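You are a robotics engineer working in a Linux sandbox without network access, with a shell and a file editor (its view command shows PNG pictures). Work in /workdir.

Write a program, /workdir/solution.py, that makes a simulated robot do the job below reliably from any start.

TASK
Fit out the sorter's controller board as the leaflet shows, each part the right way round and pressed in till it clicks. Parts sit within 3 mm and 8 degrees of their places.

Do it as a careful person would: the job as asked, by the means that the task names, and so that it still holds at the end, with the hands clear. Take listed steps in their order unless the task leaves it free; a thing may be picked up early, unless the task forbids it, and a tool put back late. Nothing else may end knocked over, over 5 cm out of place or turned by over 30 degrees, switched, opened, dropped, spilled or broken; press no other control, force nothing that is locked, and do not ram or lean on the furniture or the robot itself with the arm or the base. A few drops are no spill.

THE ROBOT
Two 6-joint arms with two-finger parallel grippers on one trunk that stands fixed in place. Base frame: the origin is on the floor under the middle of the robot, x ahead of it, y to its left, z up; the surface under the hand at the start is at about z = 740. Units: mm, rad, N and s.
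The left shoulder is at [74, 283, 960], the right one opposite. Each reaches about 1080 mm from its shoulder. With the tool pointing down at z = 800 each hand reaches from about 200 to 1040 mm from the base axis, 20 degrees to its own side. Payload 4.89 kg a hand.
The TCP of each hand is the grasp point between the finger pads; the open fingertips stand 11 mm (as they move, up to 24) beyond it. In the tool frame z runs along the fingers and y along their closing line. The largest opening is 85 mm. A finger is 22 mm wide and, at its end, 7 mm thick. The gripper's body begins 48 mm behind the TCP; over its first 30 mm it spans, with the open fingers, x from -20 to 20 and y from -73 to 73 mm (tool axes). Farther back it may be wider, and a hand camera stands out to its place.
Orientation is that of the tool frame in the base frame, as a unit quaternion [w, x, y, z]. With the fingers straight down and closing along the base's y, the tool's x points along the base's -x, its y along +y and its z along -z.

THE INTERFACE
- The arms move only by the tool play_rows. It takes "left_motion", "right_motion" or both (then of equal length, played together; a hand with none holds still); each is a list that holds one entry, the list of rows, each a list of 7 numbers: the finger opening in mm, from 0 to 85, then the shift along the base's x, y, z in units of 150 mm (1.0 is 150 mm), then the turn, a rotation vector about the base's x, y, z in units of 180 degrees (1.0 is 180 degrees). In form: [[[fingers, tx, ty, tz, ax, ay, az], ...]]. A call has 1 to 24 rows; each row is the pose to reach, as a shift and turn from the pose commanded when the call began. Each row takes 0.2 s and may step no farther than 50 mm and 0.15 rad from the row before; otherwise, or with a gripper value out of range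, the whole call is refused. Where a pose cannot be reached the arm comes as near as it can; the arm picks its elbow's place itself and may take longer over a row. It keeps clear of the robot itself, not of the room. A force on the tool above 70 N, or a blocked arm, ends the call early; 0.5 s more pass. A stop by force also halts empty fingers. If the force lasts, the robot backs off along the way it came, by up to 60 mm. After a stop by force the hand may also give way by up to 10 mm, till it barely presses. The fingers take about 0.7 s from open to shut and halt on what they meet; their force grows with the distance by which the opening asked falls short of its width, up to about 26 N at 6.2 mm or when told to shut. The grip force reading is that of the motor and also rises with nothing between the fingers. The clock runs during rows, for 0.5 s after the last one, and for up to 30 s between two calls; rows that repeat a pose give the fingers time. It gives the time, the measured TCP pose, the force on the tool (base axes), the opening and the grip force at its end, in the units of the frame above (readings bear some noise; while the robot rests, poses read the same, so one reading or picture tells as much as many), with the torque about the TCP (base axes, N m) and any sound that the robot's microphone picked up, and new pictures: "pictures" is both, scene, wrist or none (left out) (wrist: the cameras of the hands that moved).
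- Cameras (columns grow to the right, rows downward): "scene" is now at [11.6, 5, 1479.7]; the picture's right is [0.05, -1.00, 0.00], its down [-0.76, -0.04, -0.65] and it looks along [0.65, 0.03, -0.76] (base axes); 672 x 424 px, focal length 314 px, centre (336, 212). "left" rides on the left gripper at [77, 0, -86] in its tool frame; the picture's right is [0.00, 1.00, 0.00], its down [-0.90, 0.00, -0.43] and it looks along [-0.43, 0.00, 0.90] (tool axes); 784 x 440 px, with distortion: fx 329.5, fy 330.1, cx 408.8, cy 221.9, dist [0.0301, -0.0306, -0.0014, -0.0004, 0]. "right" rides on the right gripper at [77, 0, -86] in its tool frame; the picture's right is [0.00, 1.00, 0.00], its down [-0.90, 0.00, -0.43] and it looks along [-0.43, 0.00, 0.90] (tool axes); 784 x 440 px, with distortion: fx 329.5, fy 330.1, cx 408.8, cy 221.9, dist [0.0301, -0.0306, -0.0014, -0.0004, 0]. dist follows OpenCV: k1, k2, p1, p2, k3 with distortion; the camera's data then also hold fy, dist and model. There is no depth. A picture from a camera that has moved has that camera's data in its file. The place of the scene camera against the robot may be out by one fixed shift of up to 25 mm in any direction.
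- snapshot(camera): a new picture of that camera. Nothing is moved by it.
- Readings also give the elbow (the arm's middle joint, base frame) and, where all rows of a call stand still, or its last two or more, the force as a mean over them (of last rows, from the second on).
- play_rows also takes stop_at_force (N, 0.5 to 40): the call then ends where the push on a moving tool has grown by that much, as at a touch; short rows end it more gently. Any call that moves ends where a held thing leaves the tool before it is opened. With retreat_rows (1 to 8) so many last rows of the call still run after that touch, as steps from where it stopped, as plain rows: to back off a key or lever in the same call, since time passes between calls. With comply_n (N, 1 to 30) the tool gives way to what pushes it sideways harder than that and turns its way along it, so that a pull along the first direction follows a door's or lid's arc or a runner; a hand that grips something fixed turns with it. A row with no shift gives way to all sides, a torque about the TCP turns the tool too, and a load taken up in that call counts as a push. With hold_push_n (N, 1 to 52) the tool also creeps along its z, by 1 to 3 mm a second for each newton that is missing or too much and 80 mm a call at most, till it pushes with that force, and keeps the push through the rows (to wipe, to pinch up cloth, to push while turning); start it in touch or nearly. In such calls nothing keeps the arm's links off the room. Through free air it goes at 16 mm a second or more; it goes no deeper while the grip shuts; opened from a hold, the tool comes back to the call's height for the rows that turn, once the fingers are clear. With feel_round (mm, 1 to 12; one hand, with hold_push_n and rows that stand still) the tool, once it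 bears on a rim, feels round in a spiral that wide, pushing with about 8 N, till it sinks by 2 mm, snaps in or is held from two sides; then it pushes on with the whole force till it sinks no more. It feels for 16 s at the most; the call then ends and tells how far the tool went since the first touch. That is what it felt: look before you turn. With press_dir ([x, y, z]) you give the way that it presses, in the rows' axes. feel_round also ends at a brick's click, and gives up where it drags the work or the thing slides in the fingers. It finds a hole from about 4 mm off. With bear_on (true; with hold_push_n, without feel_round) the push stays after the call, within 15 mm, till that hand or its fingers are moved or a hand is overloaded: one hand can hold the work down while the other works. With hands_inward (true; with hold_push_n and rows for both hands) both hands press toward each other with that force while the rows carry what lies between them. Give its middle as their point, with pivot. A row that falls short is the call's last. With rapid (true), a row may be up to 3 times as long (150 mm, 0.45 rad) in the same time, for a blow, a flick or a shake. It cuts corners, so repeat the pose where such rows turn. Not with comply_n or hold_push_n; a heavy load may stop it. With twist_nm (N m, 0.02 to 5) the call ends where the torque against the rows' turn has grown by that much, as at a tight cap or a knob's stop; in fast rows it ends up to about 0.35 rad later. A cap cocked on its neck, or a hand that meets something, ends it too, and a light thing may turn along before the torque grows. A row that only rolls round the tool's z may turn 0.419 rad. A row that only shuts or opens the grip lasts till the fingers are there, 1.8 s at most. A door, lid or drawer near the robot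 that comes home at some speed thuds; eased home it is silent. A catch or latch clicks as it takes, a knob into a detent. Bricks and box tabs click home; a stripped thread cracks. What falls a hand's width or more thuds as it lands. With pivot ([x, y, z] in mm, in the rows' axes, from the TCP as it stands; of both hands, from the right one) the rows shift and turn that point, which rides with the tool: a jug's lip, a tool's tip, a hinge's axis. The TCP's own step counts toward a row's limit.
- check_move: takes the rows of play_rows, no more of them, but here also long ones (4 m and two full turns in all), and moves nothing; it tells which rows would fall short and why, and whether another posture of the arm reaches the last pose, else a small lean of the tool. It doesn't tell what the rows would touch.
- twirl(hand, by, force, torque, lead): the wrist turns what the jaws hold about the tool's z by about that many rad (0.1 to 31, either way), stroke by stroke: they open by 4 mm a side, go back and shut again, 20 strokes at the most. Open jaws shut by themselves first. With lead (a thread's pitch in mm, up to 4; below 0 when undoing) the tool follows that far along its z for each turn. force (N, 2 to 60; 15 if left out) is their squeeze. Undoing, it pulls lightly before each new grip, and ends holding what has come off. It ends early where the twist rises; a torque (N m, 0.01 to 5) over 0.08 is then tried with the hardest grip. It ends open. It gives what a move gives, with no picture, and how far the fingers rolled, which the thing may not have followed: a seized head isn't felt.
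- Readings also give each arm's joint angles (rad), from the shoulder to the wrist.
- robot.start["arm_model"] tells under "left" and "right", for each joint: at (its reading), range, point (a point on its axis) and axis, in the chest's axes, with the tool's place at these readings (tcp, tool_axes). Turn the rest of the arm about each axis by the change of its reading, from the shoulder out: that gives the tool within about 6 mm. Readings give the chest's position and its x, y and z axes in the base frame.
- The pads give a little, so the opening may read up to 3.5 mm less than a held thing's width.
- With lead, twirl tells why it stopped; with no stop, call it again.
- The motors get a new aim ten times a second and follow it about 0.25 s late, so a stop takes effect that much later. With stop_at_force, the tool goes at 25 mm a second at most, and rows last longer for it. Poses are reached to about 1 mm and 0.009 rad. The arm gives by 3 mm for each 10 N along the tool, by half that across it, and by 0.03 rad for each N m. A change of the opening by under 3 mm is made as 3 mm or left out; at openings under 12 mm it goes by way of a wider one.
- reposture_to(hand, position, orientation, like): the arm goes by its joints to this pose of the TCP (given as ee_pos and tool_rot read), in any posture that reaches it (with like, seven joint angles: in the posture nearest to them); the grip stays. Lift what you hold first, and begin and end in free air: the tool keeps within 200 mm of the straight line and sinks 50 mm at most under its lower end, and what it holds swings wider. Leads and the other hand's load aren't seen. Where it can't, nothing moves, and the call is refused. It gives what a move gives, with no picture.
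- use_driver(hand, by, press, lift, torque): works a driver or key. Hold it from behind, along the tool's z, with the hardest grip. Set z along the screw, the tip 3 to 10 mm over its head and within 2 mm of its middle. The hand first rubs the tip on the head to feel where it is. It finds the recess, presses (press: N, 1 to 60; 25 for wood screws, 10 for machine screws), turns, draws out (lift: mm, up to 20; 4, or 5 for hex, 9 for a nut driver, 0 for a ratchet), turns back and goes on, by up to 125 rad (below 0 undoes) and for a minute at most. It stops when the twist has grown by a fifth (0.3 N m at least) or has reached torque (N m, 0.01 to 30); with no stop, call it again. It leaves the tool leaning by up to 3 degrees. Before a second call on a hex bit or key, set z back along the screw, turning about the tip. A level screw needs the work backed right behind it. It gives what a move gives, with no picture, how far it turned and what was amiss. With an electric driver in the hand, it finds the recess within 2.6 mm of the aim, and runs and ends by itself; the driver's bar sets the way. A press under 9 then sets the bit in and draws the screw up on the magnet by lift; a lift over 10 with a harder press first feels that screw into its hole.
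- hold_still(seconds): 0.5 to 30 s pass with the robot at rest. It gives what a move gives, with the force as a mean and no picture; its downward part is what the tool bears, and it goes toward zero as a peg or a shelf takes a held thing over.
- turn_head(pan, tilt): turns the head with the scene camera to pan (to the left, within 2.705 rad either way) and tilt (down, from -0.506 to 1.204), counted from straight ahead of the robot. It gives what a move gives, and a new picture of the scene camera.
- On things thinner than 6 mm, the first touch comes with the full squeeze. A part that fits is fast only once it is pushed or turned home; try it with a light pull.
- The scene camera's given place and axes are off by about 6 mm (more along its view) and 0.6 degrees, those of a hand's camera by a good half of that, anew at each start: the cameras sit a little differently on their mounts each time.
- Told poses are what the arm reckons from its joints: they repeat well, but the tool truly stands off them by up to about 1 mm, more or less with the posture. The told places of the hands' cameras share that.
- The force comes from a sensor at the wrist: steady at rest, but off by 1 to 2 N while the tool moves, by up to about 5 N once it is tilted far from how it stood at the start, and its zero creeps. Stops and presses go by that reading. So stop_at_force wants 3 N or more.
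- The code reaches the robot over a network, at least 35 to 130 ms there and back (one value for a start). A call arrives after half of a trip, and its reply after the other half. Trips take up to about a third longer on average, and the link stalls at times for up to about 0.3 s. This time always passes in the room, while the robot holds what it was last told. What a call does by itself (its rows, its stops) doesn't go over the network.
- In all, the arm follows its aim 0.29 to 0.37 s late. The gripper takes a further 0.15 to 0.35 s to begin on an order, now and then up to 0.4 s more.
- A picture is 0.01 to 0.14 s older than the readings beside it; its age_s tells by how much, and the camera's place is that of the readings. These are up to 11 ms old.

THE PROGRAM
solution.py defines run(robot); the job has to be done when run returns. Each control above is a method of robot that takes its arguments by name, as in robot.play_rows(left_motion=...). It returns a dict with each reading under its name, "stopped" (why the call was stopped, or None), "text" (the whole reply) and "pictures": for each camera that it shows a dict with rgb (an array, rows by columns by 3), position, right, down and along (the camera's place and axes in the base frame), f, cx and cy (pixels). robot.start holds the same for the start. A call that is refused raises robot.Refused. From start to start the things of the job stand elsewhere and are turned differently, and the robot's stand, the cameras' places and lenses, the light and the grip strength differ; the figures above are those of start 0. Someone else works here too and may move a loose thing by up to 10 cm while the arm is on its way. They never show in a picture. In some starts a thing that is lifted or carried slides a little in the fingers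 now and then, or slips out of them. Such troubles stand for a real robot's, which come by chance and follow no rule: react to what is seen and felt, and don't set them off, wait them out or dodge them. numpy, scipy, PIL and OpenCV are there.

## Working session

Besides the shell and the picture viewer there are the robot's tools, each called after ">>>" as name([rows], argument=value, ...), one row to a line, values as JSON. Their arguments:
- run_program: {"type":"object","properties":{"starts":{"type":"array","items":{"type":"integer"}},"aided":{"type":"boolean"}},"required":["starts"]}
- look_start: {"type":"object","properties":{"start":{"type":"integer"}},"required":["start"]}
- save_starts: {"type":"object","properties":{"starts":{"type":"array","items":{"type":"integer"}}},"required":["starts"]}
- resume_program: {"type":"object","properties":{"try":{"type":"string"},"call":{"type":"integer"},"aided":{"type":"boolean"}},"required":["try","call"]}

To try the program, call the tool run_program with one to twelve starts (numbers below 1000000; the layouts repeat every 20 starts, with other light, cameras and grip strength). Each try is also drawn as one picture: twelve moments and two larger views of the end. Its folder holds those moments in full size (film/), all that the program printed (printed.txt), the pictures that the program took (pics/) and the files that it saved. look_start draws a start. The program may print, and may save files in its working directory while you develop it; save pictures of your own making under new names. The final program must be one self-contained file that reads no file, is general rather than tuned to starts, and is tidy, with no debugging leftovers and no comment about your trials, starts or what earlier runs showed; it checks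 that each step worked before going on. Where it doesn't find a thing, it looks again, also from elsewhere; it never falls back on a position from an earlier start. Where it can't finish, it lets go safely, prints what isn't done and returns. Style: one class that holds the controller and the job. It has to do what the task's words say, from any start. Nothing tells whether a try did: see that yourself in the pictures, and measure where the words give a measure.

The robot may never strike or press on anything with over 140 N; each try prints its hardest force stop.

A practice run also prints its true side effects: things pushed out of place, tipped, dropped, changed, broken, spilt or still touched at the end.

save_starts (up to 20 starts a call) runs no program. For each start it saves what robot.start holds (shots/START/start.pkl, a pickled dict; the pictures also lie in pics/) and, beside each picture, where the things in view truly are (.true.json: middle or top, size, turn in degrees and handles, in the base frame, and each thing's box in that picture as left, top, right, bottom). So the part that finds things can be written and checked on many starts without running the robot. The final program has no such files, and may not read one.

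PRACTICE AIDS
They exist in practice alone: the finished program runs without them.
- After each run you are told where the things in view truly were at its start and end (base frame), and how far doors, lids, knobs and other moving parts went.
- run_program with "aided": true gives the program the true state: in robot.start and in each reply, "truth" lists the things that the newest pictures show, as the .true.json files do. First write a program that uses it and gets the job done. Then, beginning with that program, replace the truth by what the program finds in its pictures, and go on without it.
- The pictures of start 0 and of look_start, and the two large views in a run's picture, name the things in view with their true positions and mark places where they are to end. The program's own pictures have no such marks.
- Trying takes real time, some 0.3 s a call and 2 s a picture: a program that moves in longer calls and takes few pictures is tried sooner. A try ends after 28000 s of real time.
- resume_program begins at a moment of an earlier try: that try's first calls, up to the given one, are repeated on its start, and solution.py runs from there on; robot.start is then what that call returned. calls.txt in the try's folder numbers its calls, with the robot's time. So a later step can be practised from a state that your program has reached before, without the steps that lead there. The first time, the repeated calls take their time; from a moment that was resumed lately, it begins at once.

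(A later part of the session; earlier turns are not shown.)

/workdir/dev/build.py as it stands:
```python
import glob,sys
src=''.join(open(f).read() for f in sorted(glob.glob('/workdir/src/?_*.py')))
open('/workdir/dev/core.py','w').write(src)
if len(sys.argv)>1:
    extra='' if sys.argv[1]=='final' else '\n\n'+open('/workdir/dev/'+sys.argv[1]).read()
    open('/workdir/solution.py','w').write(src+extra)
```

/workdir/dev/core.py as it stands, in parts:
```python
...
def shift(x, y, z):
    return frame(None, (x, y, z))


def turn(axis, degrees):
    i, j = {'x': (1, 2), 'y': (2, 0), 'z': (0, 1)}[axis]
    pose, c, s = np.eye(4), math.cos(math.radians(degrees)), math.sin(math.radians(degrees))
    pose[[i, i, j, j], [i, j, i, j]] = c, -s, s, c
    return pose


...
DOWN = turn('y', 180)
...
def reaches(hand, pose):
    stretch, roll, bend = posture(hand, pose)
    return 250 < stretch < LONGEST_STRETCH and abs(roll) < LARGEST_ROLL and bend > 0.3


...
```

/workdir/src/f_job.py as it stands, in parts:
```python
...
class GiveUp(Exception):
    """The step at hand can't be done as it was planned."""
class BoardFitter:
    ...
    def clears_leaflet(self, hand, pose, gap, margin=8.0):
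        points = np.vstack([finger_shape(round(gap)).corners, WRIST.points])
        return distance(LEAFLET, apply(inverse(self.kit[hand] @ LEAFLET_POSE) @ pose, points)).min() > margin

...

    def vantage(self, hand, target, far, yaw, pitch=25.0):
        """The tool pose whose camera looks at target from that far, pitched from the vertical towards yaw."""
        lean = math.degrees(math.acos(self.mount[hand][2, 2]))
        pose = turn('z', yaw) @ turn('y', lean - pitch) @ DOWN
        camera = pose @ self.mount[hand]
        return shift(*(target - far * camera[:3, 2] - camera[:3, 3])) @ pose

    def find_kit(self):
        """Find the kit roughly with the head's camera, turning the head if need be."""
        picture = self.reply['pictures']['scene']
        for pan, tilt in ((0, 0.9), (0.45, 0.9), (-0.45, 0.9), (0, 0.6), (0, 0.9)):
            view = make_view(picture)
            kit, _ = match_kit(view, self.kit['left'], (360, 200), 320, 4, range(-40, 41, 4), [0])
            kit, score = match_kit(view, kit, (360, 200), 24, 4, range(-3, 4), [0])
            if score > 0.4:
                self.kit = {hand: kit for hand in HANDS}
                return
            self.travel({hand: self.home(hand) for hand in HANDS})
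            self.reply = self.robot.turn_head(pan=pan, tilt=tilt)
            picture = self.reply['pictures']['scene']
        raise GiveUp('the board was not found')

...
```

```bash
cd /workdir/src; python - <<'E'
s=open('f_job.py').read()
old=s[s.index("    def vantage("):s.index("    def find_kit(")]
new='''    def vantage(self, hand, target, far, yaw, pitch=25.0):
        """A tool pose whose camera looks at target from that far, pitched from the vertical towards yaw,
        or as near to that as the arm and the leaflet allow."""
        lean = math.degrees(math.acos(self.mount[hand][2, 2]))
        for share, more in sorted(itertools.product((1, 0.8, 0.6, 0.3, 0), range(0, 41, 8)),
                                  key=lambda choice: choice[1] - 40 * choice[0]):
            pose = turn('z', share * yaw) @ turn('y', lean - min(pitch + more, 60)) @ DOWN
            camera = pose @ self.mount[hand]
            pose = shift(*(target - far * camera[:3, 2] - camera[:3, 3])) @ pose
            if reaches(hand, pose) and self.clears_leaflet(hand, pose, self.gap[hand]):
                return pose
        raise GiveUp('a place to look at is out of reach')

'''
open('f_job.py','w').write(s.replace(old,new))
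E
cd ../dev; python build.py collect.py
```

```text
(no output)
```

>>> run_program(starts=[4,11,12,13,14,15,16,17,18,19], aided=true)

```text
start 4: the program ran to its end; ended at 123 s after 32 calls; force stops 0; side effects: none; picture: runs/010_start4/film.png
truly, at the start (base frame, mm): blue relay middle [653.0, 473.0, 750.0], turned -138.0 degrees; orange relay middle [592.0, 474.0, 750.0], turned 36.0 degrees; blue relay middle [737.0, -289.0, 754.0], turned -110.0 degrees; orange relay middle [758.0, 206.0, 758.0], turned 134.0 degrees; yellow fuse middle [796.0, 421.0, 750.0], turned -70.0 degrees; red fuse middle [785.0, -34.0, 750.0], turned 94.0 degrees; purple fuse middle [609.0, -58.0, 750.0], turned -93.0 degrees; red driver board middle [579.0, 330.0, 758.0], turned -93.0 degrees; red driver board middle [746.0, -167.0, 758.0], turned -77.0 degrees; processor board middle [655.0, -90.0, 760.0], turned -90.0 degrees; display board middle [643.0, 289.0, 757.0], turned -113.0 degrees; short terminal plug middle [546.0, 303.0, 754.0], turned -137.0 degrees; long terminal plug middle [682.0, -284.0, 749.0], turned -19.0 degrees; short terminal plug middle [609.0, -164.0, 754.0], turned -46.0 degrees; medium terminal plug middle [580.0, 295.0, 762.0], turned 0.0 degrees; black buzzer middle [730.0, -75.0, 761.0], turned -90.0 degrees
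truly, at the end (base frame, mm): blue relay middle [737.0, -289.0, 754.0], turned -110.0 degrees; orange relay middle [758.0, 206.0, 758.0], turned 134.0 degrees; purple fuse middle [609.0, -58.0, 750.0], turned -93.0 degrees; red driver board middle [579.0, 330.0, 758.0], turned -93.0 degrees; red driver board middle [746.0, -167.0, 758.0], turned -77.0 degrees; processor board middle [655.0, -90.0, 760.0], turned -90.0 degrees; display board middle [643.0, 289.0, 757.0], turned -113.0 degrees; short terminal plug middle [546.0, 303.0, 754.0], turned -137.0 degrees; long terminal plug middle [682.0, -284.0, 749.0], turned -19.0 degrees; short terminal plug middle [609.0, -164.0, 754.0], turned -46.0 degrees; medium terminal plug middle [580.0, 295.0, 762.0], turned 0.0 degrees; white knob middle [794.0, 113.0, 756.0], turned -46.0 degrees; controller leaflet middle [934.0, 158.0, 873.0], turned -90.0 degrees; controller kit board middle [670.0, 110.0, 749.0], turned -90.0 degrees; controller board middle [645.0, 110.0, 764.0], turned -90.0 degrees; green plug middle [513.0, -453.0, 746.0], turned 180.0 degrees
left 5 0.68 [644.38 110.69 747.61] [ 73.63  -0.81 -88.76]
right 5 0.51 [644.88 109.85 748.17] [ 75.54  -2.25 -80.5 ]
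17 54

start 11: the program ran to its end; ended at 121 s after 32 calls; force stops 0; side effects: none; picture: runs/010_start11/film.png
truly, at the start (base frame, mm): blue relay middle [771.0, 360.0, 754.0], turned 61.0 degrees; orange relay middle [742.0, 136.0, 758.0], turned -106.0 degrees; blue relay middle [657.0, -355.0, 750.0], turned 52.0 degrees; orange relay middle [680.0, 195.0, 766.0], turned -90.0 degrees; yellow fuse middle [724.0, 293.0, 750.0], turned -144.0 degrees; red fuse middle [502.0, -222.0, 750.0], turned -153.0 degrees; purple fuse middle [646.0, -143.0, 750.0], turned -169.0 degrees; red driver board middle [651.0, 269.0, 758.0], turned 126.0 degrees; red driver board middle [697.0, -353.0, 750.0], turned -104.0 degrees; processor board middle [605.0, -190.0, 760.0], turned -90.0 degrees; display board middle [587.0, 198.0, 757.0], turned -131.0 degrees; short terminal plug middle [546.0, 356.0, 752.0], turned 180.0 degrees; long terminal plug middle [826.0, -225.0, 746.0], turned 7.0 degrees; short terminal plug middle [569.0, -248.0, 754.0], turned -170.0 degrees; medium terminal plug middle [548.0, 169.0, 754.0], turned 92.0 degrees; black buzzer middle [557.0, -171.0, 758.0], turned 73.0 degrees
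truly, at the end (base frame, mm): blue relay middle [771.0, 360.0, 754.0], turned 61.0 degrees; orange relay middle [742.0, 136.0, 758.0], turned -106.0 degrees; blue relay middle [657.0, -355.0, 750.0], turned 52.0 degrees; orange relay middle [680.0, 195.0, 766.0], turned -90.0 degrees; red fuse middle [502.0, -222.0, 750.0], turned -153.0 degrees; purple fuse middle [646.0, -143.0, 750.0], turned -169.0 degrees; red driver board middle [651.0, 269.0, 758.0], turned 126.0 degrees; red driver board middle [697.0, -353.0, 750.0], turned -104.0 degrees; processor board middle [605.0, -190.0, 760.0], turned -90.0 degrees; display board middle [587.0, 198.0, 757.0], turned -131.0 degrees; short terminal plug middle [546.0, 356.0, 752.0], turned 180.0 degrees; long terminal plug middle [826.0, -225.0, 746.0], turned 7.0 degrees; short terminal plug middle [569.0, -248.0, 754.0], turned -170.0 degrees; medium terminal plug middle [548.0, 169.0, 754.0], turned 92.0 degrees; black buzzer middle [557.0, -171.0, 758.0], turned 73.0 degrees; white knob middle [710.0, -136.0, 756.0], turned 29.0 degrees
left 5 0.62 [594.82  10.08 748.55] [ 82.14  -1.54 -92.82]
right 5 0.51 [596.18  10.1  749.  ] [ 77.07   1.59 -86.23]
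17 54

start 12: the program ran to its end; ended at 133 s after 34 calls; force stops 0; side effects: none; picture: runs/010_start12/film.png
truly, at the start (base frame, mm): blue relay middle [558.0, 332.0, 750.0], turned 105.0 degrees; orange relay middle [622.0, 261.0, 758.0], turned -44.0 degrees; blue relay middle [812.0, -260.0, 758.0], turned 153.0 degrees; orange relay middle [706.0, 125.0, 760.0], turned -89.0 degrees; yellow fuse middle [680.0, 329.0, 742.0], turned 75.0 degrees; red fuse middle [530.0, -258.0, 750.0], turned -125.0 degrees; purple fuse middle [602.0, -247.0, 750.0], turned -77.0 degrees; red driver board middle [763.0, 324.0, 750.0], turned -140.0 degrees; red driver board middle [801.0, -390.0, 752.0], turned -25.0 degrees; processor board middle [655.0, -239.0, 760.0], turned -90.0 degrees; display board middle [655.0, 165.0, 759.0], turned -90.0 degrees; short terminal plug middle [786.0, 168.0, 754.0], turned -123.0 degrees; long terminal plug middle [706.0, -322.0, 754.0], turned -139.0 degrees; short terminal plug middle [813.0, -311.0, 754.0], turned -161.0 degrees; medium terminal plug middle [592.0, 167.0, 754.0], turned -102.0 degrees; black buzzer middle [730.0, -225.0, 761.0], turned -90.0 degrees
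truly, at the end (base frame, mm): blue relay middle [558.0, 332.0, 750.0], turned 105.0 degrees; orange relay middle [622.0, 261.0, 758.0], turned -44.0 degrees; blue relay middle [812.0, -260.0, 758.0], turned 153.0 degrees; orange relay middle [706.0, 125.0, 760.0], turned -89.0 degrees; yellow fuse middle [680.0, 329.0, 742.0], turned 75.0 degrees; red fuse middle [530.0, -258.0, 750.0], turned -125.0 degrees; purple fuse middle [602.0, -247.0, 750.0], turned -77.0 degrees; red driver board middle [763.0, 324.0, 750.0], turned -140.0 degrees; red driver board middle [801.0, -390.0, 752.0], turned -25.0 degrees; processor board middle [655.0, -239.0, 760.0], turned -90.0 degrees; display board middle [655.0, 165.0, 759.0], turned -90.0 degrees; long terminal plug middle [706.0, -322.0, 754.0], turned -139.0 degrees; short terminal plug middle [813.0, -311.0, 754.0], turned -161.0 degrees; medium terminal plug middle [592.0, 167.0, 754.0], turned -102.0 degrees; white knob middle [786.0, -128.0, 756.0], turned 46.0 degrees; teal lead middle [759.0, -498.0, 743.0]
left 5 0.72 [644.6  -39.03 747.21] [ 78.21   1.82 -85.29]
right 5 0.58 [645.37 -39.48 748.6 ] [ 80.18   0.73 -87.92]
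17 54

start 13: the program ran to its end; ended at 115 s after 32 calls; force stops 0; side effects: none; picture: runs/010_start13/film.png
truly, at the start (base frame, mm): blue relay middle [772.0, 338.0, 758.0], turned 60.0 degrees; orange relay middle [618.0, 322.0, 758.0], turned -157.0 degrees; blue relay middle [788.0, -40.0, 758.0], turned -131.0 degrees; orange relay middle [730.0, 245.0, 766.0], turned -90.0 degrees; yellow fuse middle [617.0, 465.0, 742.0], turned 46.0 degrees; red fuse middle [551.0, -321.0, 744.0], turned 92.0 degrees; purple fuse middle [580.0, -125.0, 762.0], turned -90.0 degrees; red driver board middle [773.0, 389.0, 758.0], turned 26.0 degrees; red driver board middle [777.0, -320.0, 750.0], turned 155.0 degrees; processor board middle [655.0, -139.0, 760.0], turned -90.0 degrees; display board middle [655.0, 265.0, 759.0], turned -90.0 degrees; short terminal plug middle [536.0, 372.0, 754.0], turned 51.0 degrees; long terminal plug middle [659.0, -199.0, 754.0], turned -130.0 degrees; short terminal plug middle [799.0, 22.0, 754.0], turned -32.0 degrees; medium terminal plug middle [580.0, 245.0, 762.0], turned 0.0 degrees; black buzzer middle [696.0, -117.0, 758.0], turned -157.0 degrees
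truly, at the end (base frame, mm): blue relay middle [772.0, 338.0, 758.0], turned 60.0 degrees; orange relay middle [618.0, 322.0, 758.0], turned -157.0 degrees; blue relay middle [788.0, -40.0, 758.0], turned -131.0 degrees; orange relay middle [730.0, 245.0, 766.0], turned -90.0 degrees; red fuse middle [551.0, -321.0, 744.0], turned 92.0 degrees; red driver board middle [773.0, 389.0, 758.0], turned 26.0 degrees; red driver board middle [777.0, -320.0, 750.0], turned 155.0 degrees; processor board middle [655.0, -139.0, 760.0], turned -90.0 degrees; display board middle [655.0, 265.0, 759.0], turned -90.0 degrees; short terminal plug middle [536.0, 372.0, 754.0], turned 51.0 degrees; long terminal plug middle [659.0, -199.0, 754.0], turned -130.0 degrees; medium terminal plug middle [580.0, 245.0, 762.0], turned 0.0 degrees; black buzzer middle [696.0, -117.0, 758.0], turned -157.0 degrees; white knob middle [844.0, -206.0, 748.0], turned -69.0 degrees; green lead middle [531.0, -398.0, 743.0]; black lead middle [607.0, -398.0, 743.0]
left 5 0.81 [645.04  59.56 748.23] [ 77.29   1.24 -83.69]
right 5 0.52 [644.96  59.96 747.74] [ 76.44  -0.38 -80.81]
17 54

start 14: the program ran to its end; ended at 114 s after 31 calls; force stops 0; side effects: none; picture: runs/010_start14/film.png
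truly, at the start (base frame, mm): blue relay middle [615.0, 412.0, 750.0], turned 10.0 degrees; orange relay middle [678.0, 372.0, 750.0], turned -148.0 degrees; blue relay middle [881.0, -235.0, 753.0], turned -106.0 degrees; orange relay middle [817.0, 65.0, 758.0], turned 35.0 degrees; yellow fuse middle [839.0, 297.0, 750.0], turned -174.0 degrees; red fuse middle [689.0, -255.0, 750.0], turned 25.0 degrees; purple fuse middle [810.0, -86.0, 750.0], turned -178.0 degrees; red driver board middle [594.0, 332.0, 758.0], turned -28.0 degrees; red driver board middle [824.0, -203.0, 758.0], turned 176.0 degrees; processor board middle [705.0, -189.0, 760.0], turned -90.0 degrees; display board middle [705.0, 215.0, 759.0], turned -90.0 degrees; short terminal plug middle [863.0, 343.0, 754.0], turned 28.0 degrees; long terminal plug middle [771.0, -365.0, 746.0], turned 153.0 degrees; short terminal plug middle [836.0, -308.0, 754.0], turned -64.0 degrees; medium terminal plug middle [633.0, 168.0, 754.0], turned 76.0 degrees; black buzzer middle [803.0, -153.0, 758.0], turned 9.0 degrees
truly, at the end (base frame, mm): blue relay middle [615.0, 412.0, 750.0], turned 10.0 degrees; orange relay middle [678.0, 372.0, 750.0], turned -148.0 degrees; blue relay middle [881.0, -235.0, 753.0], turned -106.0 degrees; orange relay middle [817.0, 65.0, 758.0], turned 35.0 degrees; yellow fuse middle [839.0, 297.0, 750.0], turned -174.0 degrees; red fuse middle [689.0, -255.0, 750.0], turned 25.0 degrees; purple fuse middle [810.0, -86.0, 750.0], turned -178.0 degrees; red driver board middle [594.0, 332.0, 758.0], turned -28.0 degrees; red driver board middle [824.0, -203.0, 758.0], turned 176.0 degrees; processor board middle [705.0, -189.0, 760.0], turned -90.0 degrees;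 display board middle [705.0, 215.0, 759.0], turned -90.0 degrees; short terminal plug middle [863.0, 343.0, 754.0], turned 28.0 degrees; long terminal plug middle [771.0, -365.0, 746.0], turned 153.0 degrees; short terminal plug middle [836.0, -308.0, 754.0], turned -64.0 degrees; medium terminal plug middle [633.0, 168.0, 754.0], turned 76.0 degrees; black buzzer middle [803.0, -153.0, 758.0], turned 9.0 degrees
left 5 1.12 [695.65   9.48 748.16] [ 72.53   2.44 -86.01]
right 5 0.54 [694.55   9.81 747.05] [ 81.18  -0.74 -91.08]
17 54

start 15: the program ran to its end; ended at 105 s after 29 calls; force stops 0; side effects: none; picture: runs/010_start15/film.png
truly, at the start (base frame, mm): blue relay middle [495.0, 313.0, 758.0], turned 61.0 degrees; orange relay middle [501.0, 244.0, 758.0], turned 77.0 degrees; blue relay middle [511.0, -339.0, 755.0], turned 84.0 degrees; orange relay middle [720.0, 99.0, 758.0], turned 35.0 degrees; yellow fuse middle [730.0, 256.0, 750.0], turned -117.0 degrees; red fuse middle [573.0, -303.0, 750.0], turned -19.0 degrees; purple fuse middle [553.0, -184.0, 750.0], turned 3.0 degrees; red driver board middle [549.0, 295.0, 758.0], turned 101.0 degrees; red driver board middle [720.0, -370.0, 753.0], turned -13.0 degrees; processor board middle [605.0, -190.0, 760.0], turned -90.0 degrees; display board middle [652.0, 213.0, 757.0], turned 162.0 degrees; short terminal plug middle [605.0, 358.0, 750.0], turned -7.0 degrees; long terminal plug middle [770.0, -317.0, 753.0], turned -15.0 degrees; short terminal plug middle [550.0, -275.0, 754.0], turned -3.0 degrees; medium terminal plug middle [530.0, 195.0, 762.0], turned 0.0 degrees; black buzzer middle [555.0, -154.0, 758.0], turned 38.0 degrees
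truly, at the end (base frame, mm): blue relay middle [495.0, 313.0, 758.0], turned 61.0 degrees; orange relay middle [501.0, 244.0, 758.0], turned 77.0 degrees; blue relay middle [511.0, -339.0, 755.0], turned 84.0 degrees; orange relay middle [720.0, 99.0, 758.0], turned 35.0 degrees; yellow fuse middle [730.0, 256.0, 750.0], turned -117.0 degrees; red fuse middle [573.0, -303.0, 750.0], turned -19.0 degrees; purple fuse middle [553.0, -184.0, 750.0], turned 3.0 degrees; red driver board middle [549.0, 295.0, 758.0], turned 101.0 degrees; red driver board middle [720.0, -370.0, 753.0], turned -13.0 degrees; processor board middle [605.0, -190.0, 760.0], turned -90.0 degrees; display board middle [652.0, 213.0, 757.0], turned 162.0 degrees; short terminal plug middle [605.0, 358.0, 750.0], turned -7.0 degrees; long terminal plug middle [770.0, -317.0, 753.0], turned -15.0 degrees; short terminal plug middle [550.0, -275.0, 754.0], turned -3.0 degrees; medium terminal plug middle [530.0, 195.0, 762.0], turned 0.0 degrees; black buzzer middle [555.0, -154.0, 758.0], turned 38.0 degrees
left 5 0.54 [594.86   9.72 748.46] [ 76.22   0.79 -85.91]
right 5 0.78 [594.98  10.31 748.14] [ 78.67  -1.05 -85.37]
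16 52

start 16: the program ran to its end; ended at 103 s after 29 calls; force stops 0; side effects: none; picture: runs/010_start16/film.png
truly, at the start (base frame, mm): blue relay middle [752.0, 332.0, 758.0], turned 19.0 degrees; orange relay middle [605.0, 413.0, 753.0], turned -15.0 degrees; blue relay middle [742.0, -21.0, 758.0], turned 67.0 degrees; orange relay middle [652.0, 232.0, 758.0], turned -10.0 degrees; yellow fuse middle [495.0, 250.0, 750.0], turned 169.0 degrees; red fuse middle [406.0, -288.0, 742.0], turned 140.0 degrees; purple fuse middle [530.0, -125.0, 762.0], turned -90.0 degrees; red driver board middle [562.0, 354.0, 758.0], turned 26.0 degrees; red driver board middle [712.0, -227.0, 758.0], turned -22.0 degrees; processor board middle [605.0, -140.0, 760.0], turned -90.0 degrees; display board middle [605.0, 265.0, 759.0], turned -90.0 degrees; short terminal plug middle [597.0, 333.0, 754.0], turned 98.0 degrees; long terminal plug middle [726.0, -80.0, 754.0], turned 98.0 degrees; short terminal plug middle [651.0, -189.0, 754.0], turned -1.0 degrees; medium terminal plug middle [530.0, 245.0, 762.0], turned 0.0 degrees; black buzzer middle [558.0, -132.0, 758.0], turned -143.0 degrees
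truly, at the end (base frame, mm): blue relay middle [752.0, 332.0, 758.0], turned 19.0 degrees; orange relay middle [605.0, 413.0, 753.0], turned -15.0 degrees; blue relay middle [742.0, -21.0, 758.0], turned 67.0 degrees; orange relay middle [652.0, 232.0, 758.0], turned -10.0 degrees; yellow fuse middle [495.0, 250.0, 750.0], turned 169.0 degrees; red fuse middle [406.0, -288.0, 742.0], turned 140.0 degrees; purple fuse middle [530.0, -125.0, 762.0], turned -90.0 degrees; red driver board middle [562.0, 354.0, 758.0], turned 26.0 degrees; red driver board middle [712.0, -227.0, 758.0], turned -22.0 degrees; processor board middle [605.0, -140.0, 760.0], turned -90.0 degrees; display board middle [605.0, 265.0, 759.0], turned -90.0 degrees; short terminal plug middle [597.0, 333.0, 754.0], turned 98.0 degrees; long terminal plug middle [726.0, -80.0, 754.0], turned 98.0 degrees; short terminal plug middle [651.0, -189.0, 754.0], turned -1.0 degrees; medium terminal plug middle [530.0, 245.0, 762.0], turned 0.0 degrees; black buzzer middle [558.0, -132.0, 758.0], turned -143.0 degrees
left 5 0.58 [595.22  60.34 748.49] [ 81.44  -0.23 -93.17]
right 5 0.51 [594.57  60.23 747.98] [ 80.26  -2.48 -89.92]
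16 52

start 17: the program ran to its end; ended at 108 s after 30 calls; force stops 0; side effects: none; picture: runs/010_start17/film.png
truly, at the start (base frame, mm): blue relay middle [604.0, 275.0, 758.0], turned 111.0 degrees; orange relay middle [534.0, 220.0, 758.0], turned 177.0 degrees; blue relay middle [707.0, -258.0, 758.0], turned 158.0 degrees; orange relay middle [722.0, 56.0, 758.0], turned 179.0 degrees; yellow fuse middle [500.0, 337.0, 750.0], turned -30.0 degrees; red fuse middle [824.0, -259.0, 742.0], turned -93.0 degrees; purple fuse middle [637.0, -201.0, 750.0], turned 124.0 degrees; red driver board middle [596.0, 412.0, 750.0], turned -179.0 degrees; red driver board middle [719.0, -205.0, 758.0], turned 156.0 degrees; processor board middle [605.0, -189.0, 760.0], turned -90.0 degrees; display board middle [605.0, 215.0, 759.0], turned -90.0 degrees; short terminal plug middle [550.0, 361.0, 749.0], turned -107.0 degrees; long terminal plug middle [776.0, -322.0, 751.0], turned 1.0 degrees; short terminal plug middle [468.0, -317.0, 752.0], turned -128.0 degrees; medium terminal plug middle [552.0, 167.0, 754.0], turned 166.0 degrees; black buzzer middle [686.0, -152.0, 758.0], turned 166.0 degrees
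truly, at the end (base frame, mm): blue relay middle [604.0, 275.0, 758.0], turned 111.0 degrees; orange relay middle [534.0, 220.0, 758.0], turned 177.0 degrees; blue relay middle [707.0, -258.0, 758.0], turned 158.0 degrees; orange relay middle [722.0, 56.0, 758.0], turned 179.0 degrees; yellow fuse middle [500.0, 337.0, 750.0], turned -30.0 degrees; purple fuse middle [637.0, -201.0, 750.0], turned 124.0 degrees; red driver board middle [596.0, 412.0, 750.0], turned -179.0 degrees; red driver board middle [719.0, -205.0, 758.0], turned 156.0 degrees; processor board middle [605.0, -189.0, 760.0], turned -90.0 degrees; display board middle [605.0, 215.0, 759.0], turned -90.0 degrees; short terminal plug middle [550.0, 361.0, 749.0], turned -107.0 degrees; long terminal plug middle [776.0, -322.0, 751.0], turned 1.0 degrees; short terminal plug middle [468.0, -317.0, 752.0], turned -128.0 degrees; medium terminal plug middle [552.0, 167.0, 754.0], turned 166.0 degrees; black buzzer middle [686.0, -152.0, 758.0], turned 166.0 degrees; white knob middle [729.0, 163.0, 756.0], turned 38.0 degrees
left 5 0.47 [594.87   9.54 748.8 ] [ 79.47   1.81 -93.84]
right 5 0.59 [594.73   9.49 748.07] [ 76.95  -1.   -84.32]
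17 54

start 18: the program ran to its end; ended at 115 s after 33 calls; force stops 0; side effects: none; picture: runs/010_start18/film.png
truly, at the start (base frame, mm): blue relay middle [785.0, 330.0, 758.0], turned 81.0 degrees; orange relay middle [796.0, 175.0, 758.0], turned 66.0 degrees; blue relay middle [534.0, -139.0, 758.0], turned 84.0 degrees; orange relay middle [771.0, 121.0, 758.0], turned -28.0 degrees; yellow fuse middle [695.0, 315.0, 750.0], turned 100.0 degrees; red fuse middle [537.0, -85.0, 750.0], turned 120.0 degrees; purple fuse middle [613.0, -135.0, 750.0], turned 156.0 degrees; red driver board middle [766.0, 376.0, 758.0], turned 61.0 degrees; red driver board middle [709.0, -291.0, 752.0], turned 0.0 degrees; processor board middle [655.0, -140.0, 760.0], turned -90.0 degrees; display board middle [655.0, 265.0, 759.0], turned -90.0 degrees; short terminal plug middle [558.0, 408.0, 749.0], turned 166.0 degrees; long terminal plug middle [729.0, -339.0, 748.0], turned 36.0 degrees; short terminal plug middle [772.0, -184.0, 754.0], turned -91.0 degrees; medium terminal plug middle [580.0, 245.0, 762.0], turned 0.0 degrees; black buzzer middle [739.0, -105.0, 758.0], turned 178.0 degrees
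truly, at the end (base frame, mm): blue relay middle [785.0, 330.0, 758.0], turned 81.0 degrees; orange relay middle [777.0, 258.0, 758.0], turned 60.0 degrees; blue relay middle [534.0, -139.0, 758.0], turned 84.0 degrees; orange relay middle [771.0, 121.0, 758.0], turned -28.0 degrees; red fuse middle [537.0, -85.0, 750.0], turned 120.0 degrees; purple fuse middle [613.0, -135.0, 750.0], turned 156.0 degrees; red driver board middle [709.0, -291.0, 752.0], turned 0.0 degrees; processor board middle [655.0, -140.0, 760.0], turned -90.0 degrees; display board middle [655.0, 265.0, 759.0], turned -90.0 degrees; short terminal plug middle [558.0, 408.0, 749.0], turned 166.0 degrees; long terminal plug middle [729.0, -339.0, 748.0], turned 36.0 degrees; short terminal plug middle [772.0, -184.0, 754.0], turned -91.0 degrees; medium terminal plug middle [580.0, 245.0, 762.0], turned 0.0 degrees; black buzzer middle [739.0, -105.0, 758.0], turned 178.0 degrees; white knob middle [934.0, -201.0, 748.0], turned -77.0 degrees; controller leaflet middle [933.0, 136.0, 873.0], turned -89.0 degrees
left 5 0.66 [645.03  59.96 748.08] [ 74.12  -3.73 -83.22]
right 5 0.62 [644.99  59.85 748.28] [ 75.35  -1.54 -85.32]
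19 58

start 19: the program ran to its end; ended at 116 s after 31 calls; force stops 0; side effects: none; picture: runs/010_start19/film.png
truly, at the start (base frame, mm): blue relay middle [491.0, 236.0, 758.0], turned 162.0 degrees; orange relay middle [611.0, 357.0, 756.0], turned 134.0 degrees; blue relay middle [485.0, -212.0, 758.0], turned -109.0 degrees; orange relay middle [723.0, 119.0, 758.0], turned -64.0 degrees; yellow fuse middle [731.0, 187.0, 750.0], turned 174.0 degrees; red fuse middle [590.0, -397.0, 742.0], turned -152.0 degrees; purple fuse middle [551.0, -170.0, 750.0], turned -86.0 degrees; red driver board middle [550.0, 322.0, 758.0], turned 0.0 degrees; red driver board middle [751.0, -345.0, 750.0], turned 172.0 degrees; processor board middle [605.0, -190.0, 760.0], turned -90.0 degrees; display board middle [605.0, 215.0, 759.0], turned -90.0 degrees; short terminal plug middle [700.0, 294.0, 756.0], turned -3.0 degrees; long terminal plug middle [644.0, -228.0, 754.0], turned 96.0 degrees; short terminal plug middle [712.0, -219.0, 754.0], turned -4.0 degrees; medium terminal plug middle [565.0, 221.0, 754.0], turned 71.0 degrees; black buzzer middle [703.0, -152.0, 758.0], turned 135.0 degrees
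truly, at the end (base frame, mm): blue relay middle [491.0, 236.0, 758.0], turned 162.0 degrees; orange relay middle [611.0, 357.0, 756.0], turned 134.0 degrees; blue relay middle [485.0, -212.0, 758.0], turned -109.0 degrees; orange relay middle [723.0, 119.0, 758.0], turned -64.0 degrees; yellow fuse middle [731.0, 187.0, 750.0], turned 174.0 degrees; red fuse middle [590.0, -397.0, 742.0], turned -152.0 degrees; purple fuse middle [551.0, -170.0, 750.0], turned -86.0 degrees; red driver board middle [550.0, 322.0, 758.0], turned 0.0 degrees; red driver board middle [751.0, -345.0, 750.0], turned 172.0 degrees; processor board middle [605.0, -190.0, 760.0], turned -90.0 degrees; display board middle [605.0, 215.0, 759.0], turned -90.0 degrees; long terminal plug middle [644.0, -228.0, 754.0], turned 96.0 degrees; medium terminal plug middle [565.0, 221.0, 754.0], turned 71.0 degrees; white knob middle [596.0, 264.0, 756.0], turned 123.0 degrees; controller leaflet middle [874.0, 56.0, 873.0], turned -90.0 degrees; controller kit board middle [620.0, 10.0, 749.0], turned -90.0 degrees
left 5 0.72 [595.25  10.69 748.25] [ 78.19   2.81 -84.  ]
right 5 0.51 [594.96  10.35 748.35] [ 78.94  -0.98 -86.55]
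17 54
```

```bash
cd /workdir; ls; ls src dev runs; wc -l src/*
```

```text
dev
pics
runs
shots
solution.py
src
start0
tab.py
dev:
K0.pkl
__pycache__
ba0.py
ba1.pkl
ba1.py
base.py
board_p.pkl
board_p2.pkl
board_p3.pkl
board_views.pkl
build.py
cam.py
collect.py
core.py
ex1.py
ex2.py
ex3.py
ex4.py
exb.py
fitboard.py
fitboard2.py
fitboard3.py
fitboard4.py
fitparts.py
geo.py
he.py
kit.py
models.py
mont.py
or1.py
or2.py
pv.py
sheet.py
t1.py
t2.py
t3.py
util.py

runs:
002_start1
003_start0
004_start0
005_start0
006_start0
007_start0
008_start1
008_start2
009_start0
009_start10
009_start3
009_start4
009_start5
009_start6
009_start7
009_start8
009_start9
010_start11
010_start12
010_start13
010_start14
010_start15
010_start16
010_start17
010_start18
010_start19
010_start4

src:
a_geo.py
b_models.py
c_kit.py
f_job.py
  270 src/a_geo.py
  162 src/b_models.py
   71 src/c_kit.py
  156 src/f_job.py
  659 total
```

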